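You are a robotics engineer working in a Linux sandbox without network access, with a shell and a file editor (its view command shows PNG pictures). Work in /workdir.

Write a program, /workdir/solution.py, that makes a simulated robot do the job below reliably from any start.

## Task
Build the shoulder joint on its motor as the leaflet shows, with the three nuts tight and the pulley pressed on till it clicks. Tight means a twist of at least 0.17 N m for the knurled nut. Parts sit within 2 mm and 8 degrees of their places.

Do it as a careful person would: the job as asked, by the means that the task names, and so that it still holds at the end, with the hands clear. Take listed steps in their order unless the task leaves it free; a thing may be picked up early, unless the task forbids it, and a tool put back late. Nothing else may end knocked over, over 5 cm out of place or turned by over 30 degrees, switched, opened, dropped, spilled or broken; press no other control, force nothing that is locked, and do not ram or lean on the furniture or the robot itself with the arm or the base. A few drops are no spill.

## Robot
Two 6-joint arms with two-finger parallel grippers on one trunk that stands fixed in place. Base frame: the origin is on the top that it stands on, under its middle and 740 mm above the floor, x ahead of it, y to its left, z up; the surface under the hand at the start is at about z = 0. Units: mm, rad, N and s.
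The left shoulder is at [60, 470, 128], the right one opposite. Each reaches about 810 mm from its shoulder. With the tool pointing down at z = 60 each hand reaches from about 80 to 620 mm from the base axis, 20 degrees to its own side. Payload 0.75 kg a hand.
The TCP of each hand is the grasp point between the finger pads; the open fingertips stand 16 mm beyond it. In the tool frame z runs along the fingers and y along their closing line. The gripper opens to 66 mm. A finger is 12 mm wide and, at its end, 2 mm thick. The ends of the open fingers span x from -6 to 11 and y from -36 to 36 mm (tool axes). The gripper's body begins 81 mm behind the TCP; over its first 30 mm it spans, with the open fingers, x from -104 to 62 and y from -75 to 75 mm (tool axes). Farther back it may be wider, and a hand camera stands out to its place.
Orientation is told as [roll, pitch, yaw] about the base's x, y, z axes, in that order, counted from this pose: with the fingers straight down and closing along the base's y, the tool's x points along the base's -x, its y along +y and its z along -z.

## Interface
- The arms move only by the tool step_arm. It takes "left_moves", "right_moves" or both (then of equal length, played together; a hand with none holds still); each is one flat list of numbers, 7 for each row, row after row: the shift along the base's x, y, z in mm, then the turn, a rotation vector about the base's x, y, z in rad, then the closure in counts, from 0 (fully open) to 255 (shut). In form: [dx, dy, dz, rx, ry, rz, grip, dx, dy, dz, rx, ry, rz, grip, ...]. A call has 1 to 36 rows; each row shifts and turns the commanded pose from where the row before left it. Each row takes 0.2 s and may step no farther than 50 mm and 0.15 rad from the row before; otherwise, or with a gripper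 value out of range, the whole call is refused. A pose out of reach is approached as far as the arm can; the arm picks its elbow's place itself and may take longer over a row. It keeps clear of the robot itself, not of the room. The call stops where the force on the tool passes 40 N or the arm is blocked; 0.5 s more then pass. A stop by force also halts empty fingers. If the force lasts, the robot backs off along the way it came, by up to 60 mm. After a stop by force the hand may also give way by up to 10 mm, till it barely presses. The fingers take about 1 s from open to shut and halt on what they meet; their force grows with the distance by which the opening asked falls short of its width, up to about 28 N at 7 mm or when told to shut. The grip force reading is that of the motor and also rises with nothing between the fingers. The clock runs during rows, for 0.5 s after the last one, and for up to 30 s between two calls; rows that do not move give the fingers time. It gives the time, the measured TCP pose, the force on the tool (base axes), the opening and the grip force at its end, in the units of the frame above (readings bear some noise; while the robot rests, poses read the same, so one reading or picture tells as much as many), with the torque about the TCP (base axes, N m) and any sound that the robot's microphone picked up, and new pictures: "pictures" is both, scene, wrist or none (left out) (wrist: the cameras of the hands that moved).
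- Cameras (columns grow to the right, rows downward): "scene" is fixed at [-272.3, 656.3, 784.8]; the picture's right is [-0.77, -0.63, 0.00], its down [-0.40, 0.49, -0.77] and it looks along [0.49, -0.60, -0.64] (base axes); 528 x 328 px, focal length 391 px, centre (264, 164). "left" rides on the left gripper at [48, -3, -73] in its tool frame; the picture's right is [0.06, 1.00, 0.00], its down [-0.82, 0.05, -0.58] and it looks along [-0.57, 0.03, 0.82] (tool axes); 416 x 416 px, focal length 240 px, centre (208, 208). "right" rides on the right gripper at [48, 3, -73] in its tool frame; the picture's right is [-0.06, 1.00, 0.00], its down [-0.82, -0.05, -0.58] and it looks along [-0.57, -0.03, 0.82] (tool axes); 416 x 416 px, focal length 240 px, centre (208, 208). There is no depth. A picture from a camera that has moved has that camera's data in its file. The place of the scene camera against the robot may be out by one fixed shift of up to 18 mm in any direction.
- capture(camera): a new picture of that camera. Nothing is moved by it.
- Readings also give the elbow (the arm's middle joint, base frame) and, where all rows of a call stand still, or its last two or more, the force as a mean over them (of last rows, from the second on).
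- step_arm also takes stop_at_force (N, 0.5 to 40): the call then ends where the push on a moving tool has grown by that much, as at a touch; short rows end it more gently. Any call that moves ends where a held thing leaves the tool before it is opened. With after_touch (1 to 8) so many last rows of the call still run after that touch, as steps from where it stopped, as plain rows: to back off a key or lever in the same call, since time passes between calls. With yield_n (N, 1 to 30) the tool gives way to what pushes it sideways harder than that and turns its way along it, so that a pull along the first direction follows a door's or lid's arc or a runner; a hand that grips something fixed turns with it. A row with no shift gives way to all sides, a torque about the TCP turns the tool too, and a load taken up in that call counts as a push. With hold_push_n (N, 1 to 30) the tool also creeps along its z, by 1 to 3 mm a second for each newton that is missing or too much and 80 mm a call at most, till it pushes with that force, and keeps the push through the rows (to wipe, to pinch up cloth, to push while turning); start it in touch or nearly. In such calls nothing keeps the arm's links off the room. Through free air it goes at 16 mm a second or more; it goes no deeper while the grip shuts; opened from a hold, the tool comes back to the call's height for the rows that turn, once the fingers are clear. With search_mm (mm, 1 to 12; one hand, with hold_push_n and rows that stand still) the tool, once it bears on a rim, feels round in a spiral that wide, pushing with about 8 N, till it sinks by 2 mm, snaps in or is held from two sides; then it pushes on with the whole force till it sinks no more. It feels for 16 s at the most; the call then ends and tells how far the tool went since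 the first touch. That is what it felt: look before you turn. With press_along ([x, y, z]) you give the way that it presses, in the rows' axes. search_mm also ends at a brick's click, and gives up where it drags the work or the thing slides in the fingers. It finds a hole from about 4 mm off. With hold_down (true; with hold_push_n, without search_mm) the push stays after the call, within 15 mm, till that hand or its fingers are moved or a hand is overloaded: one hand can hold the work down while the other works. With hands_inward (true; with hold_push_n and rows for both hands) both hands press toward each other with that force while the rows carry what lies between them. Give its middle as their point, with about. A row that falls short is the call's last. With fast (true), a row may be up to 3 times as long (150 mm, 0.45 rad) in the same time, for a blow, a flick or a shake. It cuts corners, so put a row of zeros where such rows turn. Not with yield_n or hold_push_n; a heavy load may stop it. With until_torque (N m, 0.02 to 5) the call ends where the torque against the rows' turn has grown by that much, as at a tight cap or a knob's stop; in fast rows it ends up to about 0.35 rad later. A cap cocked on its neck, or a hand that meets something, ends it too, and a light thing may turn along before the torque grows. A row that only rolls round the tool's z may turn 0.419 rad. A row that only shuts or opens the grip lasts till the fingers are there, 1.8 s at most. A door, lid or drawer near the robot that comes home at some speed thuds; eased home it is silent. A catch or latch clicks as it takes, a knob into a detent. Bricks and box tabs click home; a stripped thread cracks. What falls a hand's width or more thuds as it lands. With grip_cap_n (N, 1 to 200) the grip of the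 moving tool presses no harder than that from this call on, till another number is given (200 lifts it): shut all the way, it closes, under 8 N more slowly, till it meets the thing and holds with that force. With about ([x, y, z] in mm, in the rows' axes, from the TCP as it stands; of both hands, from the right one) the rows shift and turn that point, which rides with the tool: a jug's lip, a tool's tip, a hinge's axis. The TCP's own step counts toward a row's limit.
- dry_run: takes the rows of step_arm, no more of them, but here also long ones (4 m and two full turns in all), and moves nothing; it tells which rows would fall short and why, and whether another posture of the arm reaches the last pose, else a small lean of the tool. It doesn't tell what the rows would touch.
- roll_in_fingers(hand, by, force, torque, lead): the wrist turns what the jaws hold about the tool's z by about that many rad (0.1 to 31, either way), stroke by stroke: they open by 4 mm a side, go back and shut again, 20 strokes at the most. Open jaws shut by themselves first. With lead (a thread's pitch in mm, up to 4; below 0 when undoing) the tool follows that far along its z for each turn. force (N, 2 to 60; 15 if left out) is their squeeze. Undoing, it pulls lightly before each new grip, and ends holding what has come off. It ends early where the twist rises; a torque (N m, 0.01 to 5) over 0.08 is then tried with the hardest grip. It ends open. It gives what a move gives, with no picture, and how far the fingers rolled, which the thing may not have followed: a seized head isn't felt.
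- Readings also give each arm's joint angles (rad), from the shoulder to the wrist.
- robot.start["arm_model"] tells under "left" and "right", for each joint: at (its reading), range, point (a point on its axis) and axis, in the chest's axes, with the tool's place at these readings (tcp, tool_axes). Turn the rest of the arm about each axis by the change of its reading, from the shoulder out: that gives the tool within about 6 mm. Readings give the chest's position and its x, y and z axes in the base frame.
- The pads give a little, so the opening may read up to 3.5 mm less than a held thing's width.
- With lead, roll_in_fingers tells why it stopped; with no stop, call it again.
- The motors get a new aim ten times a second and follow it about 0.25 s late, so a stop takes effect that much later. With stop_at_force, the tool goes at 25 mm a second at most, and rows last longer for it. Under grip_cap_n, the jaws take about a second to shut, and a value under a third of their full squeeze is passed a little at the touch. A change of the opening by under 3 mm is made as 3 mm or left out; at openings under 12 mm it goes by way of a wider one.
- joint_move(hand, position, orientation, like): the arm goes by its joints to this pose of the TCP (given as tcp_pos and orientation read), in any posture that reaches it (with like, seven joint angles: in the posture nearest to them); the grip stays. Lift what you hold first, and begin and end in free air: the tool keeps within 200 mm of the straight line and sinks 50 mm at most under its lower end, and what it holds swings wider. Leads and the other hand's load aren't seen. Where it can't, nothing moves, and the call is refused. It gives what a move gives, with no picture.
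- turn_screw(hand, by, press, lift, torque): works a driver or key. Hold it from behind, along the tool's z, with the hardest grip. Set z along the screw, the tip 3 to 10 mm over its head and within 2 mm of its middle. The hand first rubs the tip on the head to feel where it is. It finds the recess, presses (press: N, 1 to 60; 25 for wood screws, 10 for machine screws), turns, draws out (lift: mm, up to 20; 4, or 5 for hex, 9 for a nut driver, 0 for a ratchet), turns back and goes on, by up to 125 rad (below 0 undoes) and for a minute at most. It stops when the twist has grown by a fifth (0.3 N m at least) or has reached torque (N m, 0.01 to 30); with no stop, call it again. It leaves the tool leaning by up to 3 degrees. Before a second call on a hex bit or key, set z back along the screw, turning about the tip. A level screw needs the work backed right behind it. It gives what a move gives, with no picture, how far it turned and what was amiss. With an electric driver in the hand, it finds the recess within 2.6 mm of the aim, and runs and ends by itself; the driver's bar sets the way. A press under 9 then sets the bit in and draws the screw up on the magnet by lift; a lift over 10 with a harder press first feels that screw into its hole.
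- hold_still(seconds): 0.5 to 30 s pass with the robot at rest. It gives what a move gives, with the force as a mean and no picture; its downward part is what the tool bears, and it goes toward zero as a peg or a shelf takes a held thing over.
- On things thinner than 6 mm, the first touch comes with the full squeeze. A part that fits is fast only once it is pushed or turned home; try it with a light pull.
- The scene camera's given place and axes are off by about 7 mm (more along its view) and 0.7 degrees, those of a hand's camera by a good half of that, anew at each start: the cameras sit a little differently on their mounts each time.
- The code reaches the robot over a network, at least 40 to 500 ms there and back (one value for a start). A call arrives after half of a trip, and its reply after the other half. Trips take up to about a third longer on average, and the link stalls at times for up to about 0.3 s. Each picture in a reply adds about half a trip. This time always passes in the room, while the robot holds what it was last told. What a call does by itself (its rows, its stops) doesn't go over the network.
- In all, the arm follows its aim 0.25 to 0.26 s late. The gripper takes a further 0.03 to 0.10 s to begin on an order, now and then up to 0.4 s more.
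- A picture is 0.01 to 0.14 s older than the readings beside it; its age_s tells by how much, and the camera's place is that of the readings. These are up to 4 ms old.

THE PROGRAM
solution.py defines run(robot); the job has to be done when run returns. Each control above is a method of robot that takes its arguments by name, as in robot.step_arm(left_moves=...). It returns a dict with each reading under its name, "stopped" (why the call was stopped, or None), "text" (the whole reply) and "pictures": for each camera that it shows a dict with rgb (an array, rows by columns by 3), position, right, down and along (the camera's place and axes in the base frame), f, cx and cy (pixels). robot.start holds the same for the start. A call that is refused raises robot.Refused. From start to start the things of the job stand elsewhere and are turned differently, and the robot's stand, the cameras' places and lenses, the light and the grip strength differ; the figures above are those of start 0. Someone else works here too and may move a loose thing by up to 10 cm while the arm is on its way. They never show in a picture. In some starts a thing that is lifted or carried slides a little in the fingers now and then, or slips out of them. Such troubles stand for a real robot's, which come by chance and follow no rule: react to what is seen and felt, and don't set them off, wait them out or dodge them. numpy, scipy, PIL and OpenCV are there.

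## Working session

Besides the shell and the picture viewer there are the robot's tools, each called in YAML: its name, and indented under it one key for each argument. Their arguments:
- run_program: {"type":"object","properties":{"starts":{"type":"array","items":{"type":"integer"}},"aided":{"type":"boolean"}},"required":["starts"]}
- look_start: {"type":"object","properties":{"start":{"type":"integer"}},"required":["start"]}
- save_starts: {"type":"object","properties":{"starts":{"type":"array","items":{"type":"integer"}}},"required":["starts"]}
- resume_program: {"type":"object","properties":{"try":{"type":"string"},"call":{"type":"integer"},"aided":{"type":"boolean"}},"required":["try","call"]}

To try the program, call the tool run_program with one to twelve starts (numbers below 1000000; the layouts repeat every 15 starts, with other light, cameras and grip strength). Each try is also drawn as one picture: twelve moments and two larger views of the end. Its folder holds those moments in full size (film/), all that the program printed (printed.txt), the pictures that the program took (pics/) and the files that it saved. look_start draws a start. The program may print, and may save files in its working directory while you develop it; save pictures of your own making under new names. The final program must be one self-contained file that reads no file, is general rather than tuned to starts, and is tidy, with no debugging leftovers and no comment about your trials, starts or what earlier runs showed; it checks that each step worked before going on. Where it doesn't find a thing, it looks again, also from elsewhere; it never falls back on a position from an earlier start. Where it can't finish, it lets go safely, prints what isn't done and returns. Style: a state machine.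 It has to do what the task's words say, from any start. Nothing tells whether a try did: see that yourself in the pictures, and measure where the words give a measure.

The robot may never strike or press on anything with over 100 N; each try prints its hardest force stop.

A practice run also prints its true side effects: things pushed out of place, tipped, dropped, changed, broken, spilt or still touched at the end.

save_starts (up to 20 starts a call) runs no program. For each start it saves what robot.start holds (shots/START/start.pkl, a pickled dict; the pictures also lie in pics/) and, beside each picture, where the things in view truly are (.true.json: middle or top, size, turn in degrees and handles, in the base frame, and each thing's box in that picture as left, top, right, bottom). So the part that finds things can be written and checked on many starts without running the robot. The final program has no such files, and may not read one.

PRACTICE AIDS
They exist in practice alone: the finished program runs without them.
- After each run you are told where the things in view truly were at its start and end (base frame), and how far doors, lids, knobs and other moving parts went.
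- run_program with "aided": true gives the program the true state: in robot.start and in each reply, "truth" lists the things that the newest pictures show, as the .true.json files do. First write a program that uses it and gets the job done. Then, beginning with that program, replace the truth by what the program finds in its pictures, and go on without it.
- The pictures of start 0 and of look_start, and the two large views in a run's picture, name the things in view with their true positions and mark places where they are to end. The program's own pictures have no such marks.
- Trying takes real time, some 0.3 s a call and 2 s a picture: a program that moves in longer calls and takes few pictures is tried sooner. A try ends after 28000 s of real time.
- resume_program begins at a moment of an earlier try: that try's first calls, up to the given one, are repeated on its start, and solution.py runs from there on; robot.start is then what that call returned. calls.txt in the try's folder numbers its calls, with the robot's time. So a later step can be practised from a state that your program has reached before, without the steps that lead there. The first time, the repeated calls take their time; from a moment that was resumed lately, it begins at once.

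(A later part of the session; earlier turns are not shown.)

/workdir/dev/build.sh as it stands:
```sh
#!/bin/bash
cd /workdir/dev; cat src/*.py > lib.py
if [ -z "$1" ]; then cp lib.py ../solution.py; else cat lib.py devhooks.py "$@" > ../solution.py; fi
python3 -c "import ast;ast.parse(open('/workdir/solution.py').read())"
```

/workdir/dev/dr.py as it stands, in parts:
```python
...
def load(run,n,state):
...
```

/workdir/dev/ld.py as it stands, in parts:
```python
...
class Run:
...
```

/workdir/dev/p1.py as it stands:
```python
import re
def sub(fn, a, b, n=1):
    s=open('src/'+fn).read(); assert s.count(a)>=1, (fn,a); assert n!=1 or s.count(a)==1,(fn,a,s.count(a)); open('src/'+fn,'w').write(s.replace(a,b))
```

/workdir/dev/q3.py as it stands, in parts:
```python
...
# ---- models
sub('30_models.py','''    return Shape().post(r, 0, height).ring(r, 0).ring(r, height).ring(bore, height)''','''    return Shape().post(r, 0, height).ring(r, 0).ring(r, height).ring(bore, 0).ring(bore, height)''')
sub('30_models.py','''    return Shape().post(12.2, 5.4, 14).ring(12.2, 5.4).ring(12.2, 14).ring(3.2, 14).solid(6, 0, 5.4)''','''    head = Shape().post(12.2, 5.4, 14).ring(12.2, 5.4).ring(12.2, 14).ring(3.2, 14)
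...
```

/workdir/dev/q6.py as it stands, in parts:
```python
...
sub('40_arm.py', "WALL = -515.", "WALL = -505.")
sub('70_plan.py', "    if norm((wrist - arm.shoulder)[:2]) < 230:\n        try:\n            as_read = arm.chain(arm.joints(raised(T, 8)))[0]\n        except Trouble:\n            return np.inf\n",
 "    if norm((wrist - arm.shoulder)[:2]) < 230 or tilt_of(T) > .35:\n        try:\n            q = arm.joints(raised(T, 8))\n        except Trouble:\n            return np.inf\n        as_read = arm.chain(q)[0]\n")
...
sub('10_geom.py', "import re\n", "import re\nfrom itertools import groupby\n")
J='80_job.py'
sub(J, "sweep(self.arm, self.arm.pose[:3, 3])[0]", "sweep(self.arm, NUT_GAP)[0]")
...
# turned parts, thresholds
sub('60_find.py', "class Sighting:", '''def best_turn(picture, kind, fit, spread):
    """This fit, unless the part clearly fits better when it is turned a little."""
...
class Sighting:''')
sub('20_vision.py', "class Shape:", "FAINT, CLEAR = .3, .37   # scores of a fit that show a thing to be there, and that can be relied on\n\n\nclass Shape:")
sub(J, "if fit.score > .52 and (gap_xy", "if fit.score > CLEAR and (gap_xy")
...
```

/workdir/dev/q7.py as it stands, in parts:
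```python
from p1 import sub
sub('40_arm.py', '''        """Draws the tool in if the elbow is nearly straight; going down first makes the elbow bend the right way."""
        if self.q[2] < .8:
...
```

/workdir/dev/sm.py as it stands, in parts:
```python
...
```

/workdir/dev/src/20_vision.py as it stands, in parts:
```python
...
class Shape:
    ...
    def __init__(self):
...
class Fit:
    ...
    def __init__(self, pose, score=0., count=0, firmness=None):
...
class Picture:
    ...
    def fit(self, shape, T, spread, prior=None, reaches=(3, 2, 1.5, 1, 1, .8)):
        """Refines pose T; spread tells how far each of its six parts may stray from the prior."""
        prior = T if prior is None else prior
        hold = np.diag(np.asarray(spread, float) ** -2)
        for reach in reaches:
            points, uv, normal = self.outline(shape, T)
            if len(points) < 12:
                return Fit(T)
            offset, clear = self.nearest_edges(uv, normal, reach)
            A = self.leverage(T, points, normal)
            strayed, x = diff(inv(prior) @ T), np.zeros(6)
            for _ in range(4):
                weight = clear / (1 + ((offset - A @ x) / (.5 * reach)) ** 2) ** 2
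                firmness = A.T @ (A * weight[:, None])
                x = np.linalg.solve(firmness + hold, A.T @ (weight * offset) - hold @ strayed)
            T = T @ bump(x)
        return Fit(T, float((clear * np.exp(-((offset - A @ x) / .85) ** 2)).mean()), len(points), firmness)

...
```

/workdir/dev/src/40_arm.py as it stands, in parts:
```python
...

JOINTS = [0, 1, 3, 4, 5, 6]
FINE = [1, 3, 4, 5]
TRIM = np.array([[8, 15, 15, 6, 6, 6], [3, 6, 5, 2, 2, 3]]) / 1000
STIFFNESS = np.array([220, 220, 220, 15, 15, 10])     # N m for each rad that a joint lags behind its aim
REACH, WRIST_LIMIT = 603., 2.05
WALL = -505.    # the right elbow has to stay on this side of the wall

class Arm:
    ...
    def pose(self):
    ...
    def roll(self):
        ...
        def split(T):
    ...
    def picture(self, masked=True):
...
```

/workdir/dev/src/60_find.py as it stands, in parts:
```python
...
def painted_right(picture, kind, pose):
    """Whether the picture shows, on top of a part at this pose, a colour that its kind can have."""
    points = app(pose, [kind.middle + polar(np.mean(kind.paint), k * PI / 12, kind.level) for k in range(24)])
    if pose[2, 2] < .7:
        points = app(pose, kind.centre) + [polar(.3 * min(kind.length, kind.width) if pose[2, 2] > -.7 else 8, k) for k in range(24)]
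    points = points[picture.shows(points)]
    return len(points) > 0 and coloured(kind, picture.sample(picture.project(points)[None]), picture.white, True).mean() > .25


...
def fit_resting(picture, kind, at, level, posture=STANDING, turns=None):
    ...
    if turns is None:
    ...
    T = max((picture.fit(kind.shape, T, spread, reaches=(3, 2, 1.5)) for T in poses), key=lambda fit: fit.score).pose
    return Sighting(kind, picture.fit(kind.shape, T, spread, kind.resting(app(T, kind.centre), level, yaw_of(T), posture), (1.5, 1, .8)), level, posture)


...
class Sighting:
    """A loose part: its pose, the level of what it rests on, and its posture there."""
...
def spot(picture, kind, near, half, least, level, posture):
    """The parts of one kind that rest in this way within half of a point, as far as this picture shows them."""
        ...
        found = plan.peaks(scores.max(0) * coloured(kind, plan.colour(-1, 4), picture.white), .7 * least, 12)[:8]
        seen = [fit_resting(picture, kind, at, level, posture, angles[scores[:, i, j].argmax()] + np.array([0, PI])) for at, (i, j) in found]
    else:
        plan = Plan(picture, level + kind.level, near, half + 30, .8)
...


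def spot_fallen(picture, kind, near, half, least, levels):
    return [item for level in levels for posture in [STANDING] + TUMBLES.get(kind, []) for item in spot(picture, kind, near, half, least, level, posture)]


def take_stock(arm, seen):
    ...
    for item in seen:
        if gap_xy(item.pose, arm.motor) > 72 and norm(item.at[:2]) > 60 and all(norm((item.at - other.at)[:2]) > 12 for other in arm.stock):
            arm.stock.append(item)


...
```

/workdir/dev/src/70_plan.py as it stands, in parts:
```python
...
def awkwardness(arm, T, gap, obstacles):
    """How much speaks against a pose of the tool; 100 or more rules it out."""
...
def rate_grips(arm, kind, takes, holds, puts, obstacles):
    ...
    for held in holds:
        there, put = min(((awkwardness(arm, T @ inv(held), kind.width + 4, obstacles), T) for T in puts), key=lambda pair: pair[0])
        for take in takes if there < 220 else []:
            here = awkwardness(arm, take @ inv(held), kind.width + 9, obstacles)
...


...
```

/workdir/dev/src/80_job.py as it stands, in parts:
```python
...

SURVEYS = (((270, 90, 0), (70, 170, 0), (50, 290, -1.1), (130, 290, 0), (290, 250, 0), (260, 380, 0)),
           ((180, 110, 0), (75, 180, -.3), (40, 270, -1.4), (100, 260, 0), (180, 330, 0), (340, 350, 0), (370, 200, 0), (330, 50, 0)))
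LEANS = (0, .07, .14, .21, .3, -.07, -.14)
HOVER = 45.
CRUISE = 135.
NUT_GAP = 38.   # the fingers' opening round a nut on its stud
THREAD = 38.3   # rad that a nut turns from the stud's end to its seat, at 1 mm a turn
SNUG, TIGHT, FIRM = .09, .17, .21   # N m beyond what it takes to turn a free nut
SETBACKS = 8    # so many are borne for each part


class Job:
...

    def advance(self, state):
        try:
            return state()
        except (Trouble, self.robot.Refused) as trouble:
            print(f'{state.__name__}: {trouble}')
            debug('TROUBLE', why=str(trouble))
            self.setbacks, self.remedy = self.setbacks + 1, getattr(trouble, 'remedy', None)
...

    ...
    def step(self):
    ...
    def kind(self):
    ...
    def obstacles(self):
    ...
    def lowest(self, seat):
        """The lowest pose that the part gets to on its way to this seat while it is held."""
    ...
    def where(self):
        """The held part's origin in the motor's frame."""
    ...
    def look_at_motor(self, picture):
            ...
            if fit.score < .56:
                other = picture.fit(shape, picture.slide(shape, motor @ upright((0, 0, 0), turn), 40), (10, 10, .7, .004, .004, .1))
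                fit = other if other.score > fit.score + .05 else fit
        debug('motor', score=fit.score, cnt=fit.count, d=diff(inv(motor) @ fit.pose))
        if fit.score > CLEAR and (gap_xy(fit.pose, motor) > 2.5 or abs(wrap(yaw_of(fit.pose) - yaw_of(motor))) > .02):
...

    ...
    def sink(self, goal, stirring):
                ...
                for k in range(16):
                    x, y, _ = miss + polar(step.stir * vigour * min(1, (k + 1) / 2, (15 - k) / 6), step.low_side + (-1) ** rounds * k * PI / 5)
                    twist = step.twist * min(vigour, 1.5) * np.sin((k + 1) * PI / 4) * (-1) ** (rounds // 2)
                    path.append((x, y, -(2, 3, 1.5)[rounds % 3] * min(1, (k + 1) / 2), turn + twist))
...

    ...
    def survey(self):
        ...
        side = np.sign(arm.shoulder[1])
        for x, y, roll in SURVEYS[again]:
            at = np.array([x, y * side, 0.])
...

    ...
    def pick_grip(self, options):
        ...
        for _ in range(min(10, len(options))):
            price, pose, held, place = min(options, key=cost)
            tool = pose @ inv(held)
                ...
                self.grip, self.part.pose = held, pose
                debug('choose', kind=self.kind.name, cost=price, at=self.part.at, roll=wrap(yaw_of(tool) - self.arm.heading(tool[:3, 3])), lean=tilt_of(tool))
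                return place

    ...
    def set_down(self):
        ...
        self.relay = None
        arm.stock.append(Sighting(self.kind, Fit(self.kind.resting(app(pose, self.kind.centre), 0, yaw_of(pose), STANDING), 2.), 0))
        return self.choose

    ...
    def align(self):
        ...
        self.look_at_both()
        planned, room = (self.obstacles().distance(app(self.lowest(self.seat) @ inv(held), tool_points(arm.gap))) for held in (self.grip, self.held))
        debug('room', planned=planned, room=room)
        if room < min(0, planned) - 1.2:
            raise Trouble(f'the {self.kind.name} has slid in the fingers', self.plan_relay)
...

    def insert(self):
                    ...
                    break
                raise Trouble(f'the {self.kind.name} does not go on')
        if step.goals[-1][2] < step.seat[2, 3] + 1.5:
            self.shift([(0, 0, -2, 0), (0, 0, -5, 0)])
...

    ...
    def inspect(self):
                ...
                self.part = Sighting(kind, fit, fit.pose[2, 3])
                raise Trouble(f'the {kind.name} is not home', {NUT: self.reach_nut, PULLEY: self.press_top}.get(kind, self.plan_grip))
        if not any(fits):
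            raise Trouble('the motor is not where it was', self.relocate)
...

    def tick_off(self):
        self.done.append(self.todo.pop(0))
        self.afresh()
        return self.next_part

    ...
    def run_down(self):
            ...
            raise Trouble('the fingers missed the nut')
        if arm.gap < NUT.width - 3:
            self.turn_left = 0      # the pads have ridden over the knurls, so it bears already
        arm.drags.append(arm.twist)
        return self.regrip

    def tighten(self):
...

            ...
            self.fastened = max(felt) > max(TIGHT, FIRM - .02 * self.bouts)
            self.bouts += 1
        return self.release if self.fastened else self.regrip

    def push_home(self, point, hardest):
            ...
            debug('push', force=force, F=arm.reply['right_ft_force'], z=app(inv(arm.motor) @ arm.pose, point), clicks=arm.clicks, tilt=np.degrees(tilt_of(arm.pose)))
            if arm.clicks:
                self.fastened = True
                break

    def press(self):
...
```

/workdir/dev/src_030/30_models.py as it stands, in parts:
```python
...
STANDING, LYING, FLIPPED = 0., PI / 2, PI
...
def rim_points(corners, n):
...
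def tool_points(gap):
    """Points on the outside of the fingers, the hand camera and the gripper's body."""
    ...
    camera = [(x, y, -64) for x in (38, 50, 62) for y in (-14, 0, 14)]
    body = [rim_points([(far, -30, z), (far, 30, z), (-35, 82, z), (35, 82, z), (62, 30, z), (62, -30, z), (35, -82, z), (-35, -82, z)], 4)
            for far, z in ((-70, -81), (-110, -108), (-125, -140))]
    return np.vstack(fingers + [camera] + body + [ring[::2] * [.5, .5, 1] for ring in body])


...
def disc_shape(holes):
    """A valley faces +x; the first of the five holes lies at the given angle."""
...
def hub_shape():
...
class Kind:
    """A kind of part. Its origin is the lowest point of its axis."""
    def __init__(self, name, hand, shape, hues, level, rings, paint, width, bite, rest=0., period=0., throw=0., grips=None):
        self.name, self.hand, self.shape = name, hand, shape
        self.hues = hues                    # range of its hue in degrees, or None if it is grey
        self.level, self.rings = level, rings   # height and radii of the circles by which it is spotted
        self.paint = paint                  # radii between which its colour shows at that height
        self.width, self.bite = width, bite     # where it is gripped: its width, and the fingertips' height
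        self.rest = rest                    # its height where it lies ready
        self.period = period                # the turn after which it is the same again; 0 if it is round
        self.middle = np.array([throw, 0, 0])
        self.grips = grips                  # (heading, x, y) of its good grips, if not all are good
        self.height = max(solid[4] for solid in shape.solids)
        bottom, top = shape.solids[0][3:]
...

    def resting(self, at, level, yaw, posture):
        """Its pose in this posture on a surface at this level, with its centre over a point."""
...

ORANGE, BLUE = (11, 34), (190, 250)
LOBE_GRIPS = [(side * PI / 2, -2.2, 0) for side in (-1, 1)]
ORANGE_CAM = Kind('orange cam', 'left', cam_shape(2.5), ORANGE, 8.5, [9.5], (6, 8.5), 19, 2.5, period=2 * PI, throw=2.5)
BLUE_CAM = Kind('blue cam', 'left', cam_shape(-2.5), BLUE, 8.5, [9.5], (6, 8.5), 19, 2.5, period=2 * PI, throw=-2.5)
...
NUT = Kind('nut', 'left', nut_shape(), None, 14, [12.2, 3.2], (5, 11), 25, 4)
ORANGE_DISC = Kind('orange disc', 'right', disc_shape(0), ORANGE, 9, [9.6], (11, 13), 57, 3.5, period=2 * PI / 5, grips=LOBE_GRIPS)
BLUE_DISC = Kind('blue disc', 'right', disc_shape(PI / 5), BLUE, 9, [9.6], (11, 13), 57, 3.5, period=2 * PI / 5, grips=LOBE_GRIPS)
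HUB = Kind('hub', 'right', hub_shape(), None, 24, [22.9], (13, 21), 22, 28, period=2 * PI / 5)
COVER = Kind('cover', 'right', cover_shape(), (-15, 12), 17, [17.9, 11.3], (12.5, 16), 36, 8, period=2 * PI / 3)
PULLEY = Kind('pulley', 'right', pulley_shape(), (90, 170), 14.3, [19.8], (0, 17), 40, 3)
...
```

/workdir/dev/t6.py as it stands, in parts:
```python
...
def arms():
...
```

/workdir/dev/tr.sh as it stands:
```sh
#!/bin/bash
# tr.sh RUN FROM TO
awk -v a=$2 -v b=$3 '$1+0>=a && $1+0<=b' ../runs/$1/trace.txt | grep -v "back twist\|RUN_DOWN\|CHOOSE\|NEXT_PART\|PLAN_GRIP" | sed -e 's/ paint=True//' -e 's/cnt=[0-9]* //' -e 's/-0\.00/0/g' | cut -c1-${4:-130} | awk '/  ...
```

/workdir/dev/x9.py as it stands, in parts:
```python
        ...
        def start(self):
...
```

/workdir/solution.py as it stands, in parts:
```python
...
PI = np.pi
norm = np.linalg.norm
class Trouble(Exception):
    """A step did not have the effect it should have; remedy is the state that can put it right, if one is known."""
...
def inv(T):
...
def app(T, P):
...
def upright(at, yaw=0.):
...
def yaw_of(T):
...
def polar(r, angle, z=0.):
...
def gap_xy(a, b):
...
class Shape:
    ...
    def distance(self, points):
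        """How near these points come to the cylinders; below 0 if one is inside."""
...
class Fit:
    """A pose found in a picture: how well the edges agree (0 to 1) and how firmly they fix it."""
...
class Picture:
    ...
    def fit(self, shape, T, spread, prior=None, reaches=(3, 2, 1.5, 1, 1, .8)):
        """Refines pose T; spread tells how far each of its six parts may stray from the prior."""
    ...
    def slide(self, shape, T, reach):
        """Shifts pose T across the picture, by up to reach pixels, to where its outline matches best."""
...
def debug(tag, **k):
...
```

```bash
cd /workdir/dev; cp -r src src_031; cat > q8.py <<'E'
from p1 import sub
J='80_job.py'
sub('30_models.py','''    body = [rim_points([(far, -30, z), (far, 30, z), (-35, 82, z), (35, 82, z), (62, 30, z), (62, -30, z), (35, -82, z), (-35, -82, z)], 4)
            for far, z in ((-70, -81), (-110, -108), (-125, -140))]
''','''    body = [rim_points([(far, -30, z), (far, 30, z), (-35, 82, z), (35, 82, z),
                        (62, 30, z), (62, -30, z), (35, -82, z), (-35, -82, z)], 4)
            for far, z in ((-70, -81), (-110, -108), (-125, -140))]
''')
sub('30_models.py','''ORANGE_DISC = Kind('orange disc', 'right', disc_shape(0), ORANGE, 9, [9.6], (11, 13), 57, 3.5, period=2 * PI / 5, grips=LOBE_GRIPS)
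BLUE_DISC = Kind('blue disc', 'right', disc_shape(PI / 5), BLUE, 9, [9.6], (11, 13), 57, 3.5, period=2 * PI / 5, grips=LOBE_GRIPS)
HUB = Kind('hub', 'right', hub_shape(), None, 24, [22.9], (13, 21), 22, 28, period=2 * PI / 5)
''','''ORANGE_DISC = Kind('orange disc', 'right', disc_shape(0), ORANGE, 9, [9.6], (11, 13), 57, 3.5, period=FIFTH, grips=LOBE_GRIPS)
BLUE_DISC = Kind('blue disc', 'right', disc_shape(PI / 5), BLUE, 9, [9.6], (11, 13), 57, 3.5, period=FIFTH, grips=LOBE_GRIPS)
HUB = Kind('hub', 'right', hub_shape(), None, 24, [22.9], (13, 21), 22, 28, period=FIFTH)
''')
sub('30_models.py',"ORANGE, BLUE = (11, 34), (190, 250)\n","ORANGE, BLUE = (11, 34), (190, 250)\nFIFTH = 2 * PI / 5\n")
sub('30_models.py','''        self.hues = hues                    # range of its hue in degrees, or None if it is grey
        self.level, self.rings = level, rings   # height and radii of the circles by which it is spotted
        self.paint = paint                  # radii between which its colour shows at that height
        self.width, self.bite = width, bite     # where it is gripped: its width, and the fingertips' height
        self.rest = rest                    # its height where it lies ready
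        self.period = period                # the turn after which it is the same again; 0 if it is round
        self.middle = np.array([throw, 0, 0])
        self.grips = grips                  # (heading, x, y) of its good grips, if not all are good
''','''        self.hues = hues                        # range of its hue in degrees, or None if it is grey
        self.level, self.rings = level, rings   # height and radii of the circles by which it is spotted
        self.paint = paint                      # radii between which its colour shows at that height
        self.width, self.bite = width, bite     # where it is gripped: its width, and the fingertips' height
        self.rest = rest                        # its height where it lies ready
        self.period = period                    # the turn after which it is the same again; 0 if it is round
        self.grips = grips                      # (heading, x, y) of its good grips, if not all are good
        self.middle = np.array([throw, 0, 0])
''')
sub('60_find.py','''        points = app(pose, kind.centre) + [polar(.3 * min(kind.length, kind.width) if pose[2, 2] > -.7 else 8, k) for k in range(24)]
''','''        radius = .3 * min(kind.length, kind.width) if pose[2, 2] > -.7 else 8
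        points = app(pose, kind.centre) + [polar(radius, k) for k in range(24)]
''')
sub('60_find.py','''    return Sighting(kind, picture.fit(kind.shape, T, spread, kind.resting(app(T, kind.centre), level, yaw_of(T), posture), (1.5, 1, .8)), level, posture)
''','''    prior = kind.resting(app(T, kind.centre), level, yaw_of(T), posture)
    return Sighting(kind, picture.fit(kind.shape, T, spread, prior, (1.5, 1, .8)), level, posture)
''')
sub('60_find.py','''angles[scores[:, i, j].argmax()] + np.array([0, PI])) for at, (i, j) in found]''','''angles[scores[:, i, j].argmax()] + np.array([0, PI]))
                for at, (i, j) in found]''')
sub('60_find.py','''TUMBLES.get(kind, []) for item in spot(''','''TUMBLES.get(kind, [])
            for item in spot(''')
sub('60_find.py','''        if gap_xy(item.pose, arm.motor) > 72 and norm(item.at[:2]) > 60 and all(norm((item.at - other.at)[:2]) > 12 for other in arm.stock):
''','''        loose = gap_xy(item.pose, arm.motor) > 72 and norm(item.at[:2]) > 60
        if loose and all(norm((item.at - other.at)[:2]) > 12 for other in arm.stock):
''')
sub('70_plan.py','''        there, put = min(((awkwardness(arm, T @ inv(held), kind.width + 4, obstacles), T) for T in puts), key=lambda pair: pair[0])
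''','''        costs = [awkwardness(arm, T @ inv(held), kind.width + 4, obstacles) for T in puts]
        there, put = min(costs), puts[np.argmin(costs)]
''')
sub(J,'''SURVEYS = (((270, 90, 0), (70, 170, 0), (50, 290, -1.1), (130, 290, 0), (290, 250, 0), (260, 380, 0)),
           ((180, 110, 0), (75, 180, -.3), (40, 270, -1.4), (100, 260, 0), (180, 330, 0), (340, 350, 0), (370, 200, 0), (330, 50, 0)))
LEANS = (0, .07, .14, .21, .3, -.07, -.14)
HOVER = 45.
CRUISE = 135.
NUT_GAP = 38.   # the fingers' opening round a nut on its stud
THREAD = 38.3   # rad that a nut turns from the stud's end to its seat, at 1 mm a turn
SNUG, TIGHT, FIRM = .09, .17, .21   # N m beyond what it takes to turn a free nut
SETBACKS = 8    # so many are borne for each part
''','''# Views that cover an arm's half of the table: how far ahead, how far to its own side, and the hand's roll.
FIRST_SURVEY = ((270, 90, 0), (70, 170, 0), (50, 290, -1.1), (130, 290, 0), (290, 250, 0), (260, 380, 0))
NEXT_SURVEY = ((180, 110, 0), (75, 180, -.3), (40, 270, -1.4), (100, 260, 0),
               (180, 330, 0), (340, 350, 0), (370, 200, 0), (330, 50, 0))
LEANS = (0, .07, .14, .21, .3, -.07, -.14)
HOVER, CRUISE = 45., 135.           # the tool's height over a grip, and over the table while it travels
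NUT_GAP = 38.                       # the fingers' opening round a nut on its stud
THREAD = 38.3                       # rad that a nut turns from the stud's end to its seat, at 1 mm a turn
SNUG, TIGHT, FIRM = .09, .17, .21   # N m beyond what it takes to turn a free nut
SETBACKS = 8                        # so many are borne for each part
''')
sub(J,"for x, y, roll in SURVEYS[again]:","for x, y, roll in NEXT_SURVEY if again else FIRST_SURVEY:")
sub(J,'''                other = picture.fit(shape, picture.slide(shape, motor @ upright((0, 0, 0), turn), 40), (10, 10, .7, .004, .004, .1))
''','''                T = picture.slide(shape, motor @ upright((0, 0, 0), turn), 40)
                other = picture.fit(shape, T, (10, 10, .7, .004, .004, .1))
''')
sub(J,'''                    x, y, _ = miss + polar(step.stir * vigour * min(1, (k + 1) / 2, (15 - k) / 6), step.low_side + (-1) ** rounds * k * PI / 5)
''','''                    radius = step.stir * vigour * min(1, (k + 1) / 2, (15 - k) / 6)
                    x, y, _ = miss + polar(radius, step.low_side + (-1) ** rounds * k * PI / 5)
''')
sub(J,'''        arm.stock.append(Sighting(self.kind, Fit(self.kind.resting(app(pose, self.kind.centre), 0, yaw_of(pose), STANDING), 2.), 0))
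''','''        pose = self.kind.resting(app(pose, self.kind.centre), 0, yaw_of(pose), STANDING)
        arm.stock.append(Sighting(self.kind, Fit(pose, 2.), 0))
''')
sub(J,'''        planned, room = (self.obstacles().distance(app(self.lowest(self.seat) @ inv(held), tool_points(arm.gap))) for held in (self.grip, self.held))
''','''        planned, room = (self.obstacles().distance(app(self.lowest(self.seat) @ inv(held), tool_points(arm.gap)))
                         for held in (self.grip, self.held))
''')
sub(J,'''                raise Trouble(f'the {kind.name} is not home', {NUT: self.reach_nut, PULLEY: self.press_top}.get(kind, self.plan_grip))
''','''                remedy = {NUT: self.reach_nut, PULLEY: self.press_top}.get(kind, self.plan_grip)
                raise Trouble(f'the {kind.name} is not home ({error[2]:.1f} mm high, turned by {error[5]:.2f} rad)', remedy)
''')
sub(J,'''                raise Trouble(f'the {self.kind.name} does not go on')
''','''                raise Trouble(f'the {self.kind.name} sticks {self.where()[2] - step.seat[2, 3]:.1f} mm above its seat')
''')
sub(J,"price, pose, held, place = min(options, key=cost)","_, pose, held, place = min(options, key=cost)")
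sub(J,"cost=price, ","cost=_, ")
sub(J,'''            print(f'{state.__name__}: {trouble}')
''','''            self.say(f'{state.__name__}: {trouble}')
''')
sub(J,'''    def advance(self, state):
''','''    def say(self, text):
        print(f"{max(arm.reply.get('t', 0) for arm in self.arms.values()):5.0f} s  {text}")

    def advance(self, state):
''')
sub(J,'''    def tick_off(self):
''','''    def tick_off(self):
        self.say(f'the {self.kind.name} is in place')
''')
sub(J,'''            self.bouts += 1
''','''            self.bouts += 1
            self.say(f'the nut has taken a twist of {max(felt):.2f} N m')
''')
sub(J,'''            if arm.clicks:
                self.fastened = True
''','''            if arm.clicks:
                self.say('the pulley has clicked')
                self.fastened = True
''')
sub(J,'''        if arm.gap < NUT.width - 3:
            self.turn_left = 0      # the pads have ridden over the knurls, so it bears already
        arm.drags.append(arm.twist)
''','''        resists = self.turn_left < 10 and arm.twist > np.median(arm.drags or [arm.twist]) + 1.5 * SNUG
        if resists or arm.gap < NUT.width - 3:      # on a nut that bears already, the pads may ride over the knurls
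            self.turn_left = 0
        else:
            arm.drags.append(arm.twist)
''')
sub('40_arm.py',"STIFFNESS = np.array([220, 220, 220, 15, 15, 10])     # N m for each rad that a joint lags behind its aim\nREACH, WRIST_LIMIT = 603., 2.05\nWALL = -505.    # the right elbow has to stay on this side of the wall",
 "STIFFNESS = np.array([220, 220, 220, 15, 15, 10])   # N m for each rad that a joint lags behind its aim\nREACH, WRIST_LIMIT = 603., 2.05                     # from the shoulder to the wrist; of the wrist's bend\nWALL = -505.                                        # the right elbow has to stay on this side of the wall")
sub('40_arm.py',"JOINTS = [0, 1, 3, 4, 5, 6]\nFINE = [1, 3, 4, 5]\nTRIM = np.array([[8, 15, 15, 6, 6, 6], [3, 6, 5, 2, 2, 3]]) / 1000\n",
 "JOINTS = [0, 1, 3, 4, 5, 6]                         # the six of the seven readings that move\nFINE = [1, 3, 4, 5]                                 # those of the six that make the fine moves\nTRIM = np.array([[8, 15, 15, 6, 6, 6],              # how far the joints' sag\n                 [3, 6, 5, 2, 2, 3]]) / 1000        # and friction may be corrected\n")
E
python3 q8.py; cat > clean.sh <<'E'
#!/bin/bash
cd /workdir/dev; cat src/*.py | grep -v '^\s*debug(' > /workdir/solution.py
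python3 - <<'P'
import ast,builtins,runpy,symtable
src=open('/workdir/solution.py').read(); tree=ast.parse(src); g=runpy.run_path('/workdir/solution.py')
assert 'debug' not in src and 'truth' not in src
used={n.id for n in ast.walk(tree) if isinstance(n,ast.Name) and isinstance(n.ctx,ast.Load)}; attrs={n.attr for n in ast.walk(tree) if isinstance(n,ast.Attribute) and isinstance(n.ctx,ast.Load)}
def walk(t):
    for s in t.get_symbols():
        if s.is_global() and s.is_referenced() and s.get_name() not in g and not hasattr(builtins,s.get_name()): print('UNDEFINED',t.get_name(),s.get_name())
    for c in t.get_children(): walk(c)
walk(symtable.symtable(src,'s','exec'))
print('unused globals',[k for k in g if k not in used and not k.startswith('__')])
for f in ast.walk(tree):
    if isinstance(f,ast.FunctionDef):
        ld={n.id for n in ast.walk(f) if isinstance(n,ast.Name) and isinstance(n.ctx,ast.Load)}
        u=[n.id for n in ast.walk(f) if isinstance(n,ast.Name) and isinstance(n.ctx,ast.Store) and n.id not in ld and n.id!='_']+[a.arg for a in f.args.args if a.arg not in ld and a.arg!='self']
        if u: print('unused in',f.name,u)
        if f.name not in used|attrs and not f.name.startswith('__'): print('uncalled',f.name)
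print('attrs never read',{n.attr for n in ast.walk(tree) if isinstance(n,ast.Attribute) and isinstance(n.ctx,ast.Store)}-attrs)
print('lines',src.count('\n'),'longest',max(map(len,src.split('\n'))))
P
E
chmod +x clean.sh; ./clean.sh; grep -n "\.count\b\|count" /workdir/solution.py | grep -v counts
```

```text
UNDEFINED top k
UNDEFINED top side
UNDEFINED top pin
UNDEFINED top stud
unused globals ['run']
uncalled run
attrs never read {'count'}
lines 1741 longest 130
183:    def __init__(self, pose, score=0., count=0, firmness=None):
184:        self.pose, self.score, self.count, self.firmness = pose, score, count, firmness
761:        """Turns the last joint alone, counter-clockwise from above."""
```

save_starts:
  starts: [40,41]

```text
shots/40: start.pkl, pics/000_scene.true.json, pics/000_right.true.json, pics/000_left.true.json
shots/41: start.pkl, pics/000_scene.true.json, pics/000_right.true.json, pics/000_left.true.json
```

```bash
cd /workdir/dev; sed -i 's/ cnt=fit.count,//' src/*.py; python3 - <<'E'
from p1 import sub
sub('20_vision.py','''    def __init__(self, pose, score=0., count=0, firmness=None):
        self.pose, self.score, self.count, self.firmness = pose, score, count, firmness''','''    def __init__(self, pose, score=0., firmness=None):
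        self.pose, self.score, self.firmness = pose, score, firmness''')
sub('20_vision.py',".mean()), len(points), firmness)",".mean()), firmness)")
E
./clean.sh | tail -3; cat ld.py | head -30
```

```text
uncalled run
attrs never read set()
lines 1741 longest 130
from lib import *
import pickle,glob,json,time
from PIL import Image
np.set_printoptions(precision=2,suppress=True,linewidth=220)
class Run:
    def __init__(s,name):
        s.dir=sorted(glob.glob(f'/workdir/runs/{name}*'))[0];d=pickle.load(open(s.dir+'/log.pkl','rb'));s.log,s.notes=d['log'],d['notes']
        fs=sorted(glob.glob(s.dir+'/pics/*.png'),key=lambda f:int(f.split('/')[-1].split('_')[0]));s.file={}
        for h in('left','right','scene'):
            ns=[l['n'] for l in s.log if h in l['pics']];f=[x for x in fs if x.endswith(h+'.png')]
            if ns: s.file.update({(n,h):x for n,x in zip(ns,f[len(f)-len(ns):])})
    def tags(s,tag,**k): return [n for n in s.notes if n['tag']==tag and all(n.get(a)==b for a,b in k.items())]
    def pic(s,n,masked=True):
        note=[x for x in s.tags('pic') if x['n']==n][-1]
        p=Picture(dict(rgb=np.array(Image.open(s.file[n,note['hand']]).convert('RGB')),f=note['f'],cx=208,cy=208),note['pose']);p.note=note;p.n=n
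        p.tool=note['pose']@inv(note['mount'])
        for side in(-1,1)*masked: p.hide(app(p.tool,np.vstack([finger_corners(note['gap'],side,h) for h in(0,74)])))
        return p
def draw(p,items=(),scale=3,at=None,half=70,mask=False):
    im=np.clip(p.image,0,255).astype(np.uint8)
    if mask: im=np.where(p.hidden[...,None]>0,im//2+np.array([0,0,90],np.uint8),im)
    im=cv2.resize(im,None,fx=scale,fy=scale,interpolation=cv2.INTER_CUBIC)
    for shape,T in items:
        P,uv,n=p.outline(shape,T)
        if len(P)==0: continue
        d,w=p.nearest_edges(uv,n,.8);w=w*np.exp(-(d/.85)**2)
        for q,k in zip(uv,w): im[tuple(np.round((q+.5)*scale-.5).astype(int)[::-1])]=(255*(1-k),255*k,0)
    if at is not None:
        u,v=np.round(p.project(np.array(at,float))*scale).astype(int);h=int(half*scale);im=np.pad(im,((h,h),(h,h),(0,0)));u=int(np.clip(u,0,416*scale));v=int(np.clip(v,0,416*scale));im=im[v:v+2*h,u:u+2*h]
    im=np.ascontiguousarray(im[::-1,::-1]);cv2.putText(im,str(getattr(p,'n','')),(3,14),0,.5,(255,255,0));return im
```

```bash
cd /workdir/dev; ./build.sh; ./clean.sh >/dev/null; cat > rp.py <<'E'
"""rp.py RUN START [hook] : plays recorded replies to the clean solution.py"""
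import sys,pickle,numpy as np
from PIL import Image
from ld import Run
R=Run(sys.argv[1]); start=pickle.load(open(f'/workdir/shots/{sys.argv[2]}/start.pkl','rb'))
class End(BaseException): pass
class Fake:
    class Refused(Exception): pass
    def __init__(s): s.start=dict(start,truth=1); s.i=0
    def __getattr__(s,name):
        def g(**k):
            if s.i>=len(R.log): raise End
            l=R.log[s.i]; s.i+=1
            if l['name']!=name or bool(l['pics'])!=('pictures' in k): print('DIVERGED at',s.i,name,l['name']); raise End
            f={h:start['pictures'][h]['f'] for h in l['pics']}
            return dict(l['reply'],pictures={h:dict(rgb=np.array(Image.open(R.file[l['n'],h]).convert('RGB')),f=f[h],cx=208,cy=208) for h in l['pics']})
        return g
src=open('/workdir/solution.py').read()
if len(sys.argv)>3: src+='\ndef debug(*a,**k): pass\n'+open(sys.argv[3]).read()
g={}; exec(compile(src,'solution','exec'),g)
r=Fake()
try: g['run'](r)
except End: pass
print('calls',r.i,'of',len(R.log))
E
(timeout 500 python3 rp.py 031_start40 40 x9.py > /tmp/a.txt 2>&1 &  timeout 500 python3 rp.py 030_start41 41 > /tmp/b.txt 2>&1; wait); tail -15 /tmp/a.txt; tail -30 /tmp/b.txt
```

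```text
   65 s  find_pins: the hub's pins cannot be seen where it stands
  224 s  the sleeve is in place
  262 s  the sleeve is in place
  301 s  the sleeve is in place
  344 s  the cover is in place
  484 s  the nut has taken a twist of 0.31 N m
  488 s  the nut is in place
The joint is built.
calls 185 of 185
   79 s  take: the orange cam is not as it was seen
DIVERGED at 44 step_arm step_arm
calls 44 of 521
```

```bash
cd /workdir/dev; ./tr.sh 030_start41 14 46 150; python3 sm.py 030_start41 | tail -8
```

```text
  17 stock items=[('washer', 179, 207, 0.93, 0.0), ('orange cam', 275, 182, 0.86, 0.0), ('roller', 71, 297, 0.85, 0.0), ('nut', 294, 300, 0.85, 0.0), 
  18 choose kind=orange cam cost=26.67 at=[275.92 182.69 4.10] roll=0.10 lean=0.00
18 APPROACH orange cam t=67.9
  19 refit score=0.88 d=[2.67 -2.74 -0.28 0.01 0 -0.25] z=-0.42
19 TAKE orange cam t=75.7
  20 refit score=0.05 d=[6.54 3.10 0.49 0 0.00 0.12] z=0.06 paint=False
  20 TROUBLE why=the orange cam is not as it was seen
20 RECOVER orange cam t=79.1
21 RESUME orange cam t=81.5
21 SURVEY orange cam t=81.5
  27 stock items=[('washer', 178, 207, 0.91, 0.0), ('orange cam', 256, 254, 0.87, 0.0), ('nut', 295, 300, 0.85, 0.0), ('roller', 66, 346, 0.84, 0.0), 
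  28 choose kind=orange cam cost=25.22 at=[256.74 254.88 4.10] roll=-0.17 lean=0.00
28 APPROACH orange cam t=112.2
  29 refit score=0.84 d=[2.52 -2.41 -0.25 0 0.00 -0.10] z=-0.40
29 TAKE orange cam t=119.6
  30 refit score=0.78 d=[0.26 0.03 -0.23 -0.01 0.00 0.34] z=-0.63
  32 take off=[-0.13 -0.54 0.35]
  33 held score=0.77 d=[-0.44 -0.24 -0.31 -0.41 0.01 0.14] gap=17.60
33 CARRY orange cam t=128.6
  34 held score=0.73 d=[-0.01 -0.02 -0.06 -0.19 0.14 0.06] gap=17.60
  34 motor score=0.74 d=[-0.15 -0.43 -0.15 -0.05 0.05 0.03]
34 ALIGN orange cam t=133.4
  35 held score=0.75 d=[-0.01 -0.03 0.02 -0.25 -0.16 0.08] gap=17.40
  35 motor score=0.75 d=[0.21 -0.58 -0.13 -0.06 -0.02 0.01]
  35 room planned=2.50 room=2.98
  37 hover off=[0.56 -0.32 2.11]
37 INSERT orange cam t=138.2
  38 sink off=[0.02 0.44 -0.02] z=23.28 Fz=0.30
  39 sink off=[0.15 -0.14 0.01] z=18.31 Fz=0.50
  40 down off=[-0.08 0.05 10.16] z=11.16 Fz=0.10
  41 down off=[-0.23 0.10 3.85] z=4.85 Fz=2.50
  42 sink off=[-0.08 0.06 -0.57] z=0.43 Fz=1.30
  43 seated off=[0.31 0.11 -0.19] Fz=5.80
43 RELEASE orange cam t=148.1
44 CHECK orange cam t=152.4
  44 check score=0.81 d=[0.28 0.06 -0.05 0.01 -0.01 0.30] | score=0.66 d=[0 -0.45 0.24 -0.08 -0.02 0.04]
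44 TICK_OFF orange cam t=152.4
  45 choose kind=roller cost=50.98 at=[66.87 346.98 18.45] roll=-0.22 lean=0.21
45 APPROACH roller t=152.4
  46 refit score=0.76 d=[-0.73 -0.14 -0.09 0.01 -0.02 0.00] z=7.86
46 TAKE roller t=159.8
== 030_start41
ocam 152/44 | rolle 46/19 | rolle 41/19 | rolle 34/14 | rolle 29/11 | rolle 39/17 | rolle 38/15 | odisc 128/37 | washe 45/20 | bcam 40/17 | bdisc 45/18 | hub 65/26 | sleev 46/20 | sleev 42/17 | sleev 48/20 | cover 39/17 | nut 159/60 | nut 158/56 | nut 157/55 | pulle 45/18
   20 TROUBLE why=the orange cam is not as it was seen
   519 step_arm says: heard: snap
```

```bash
cd /workdir/dev; ./clean.sh | tail -1; cp -r src src_033; cp ../solution.py solution_033.py
```

```text
lines 1741 longest 130
```

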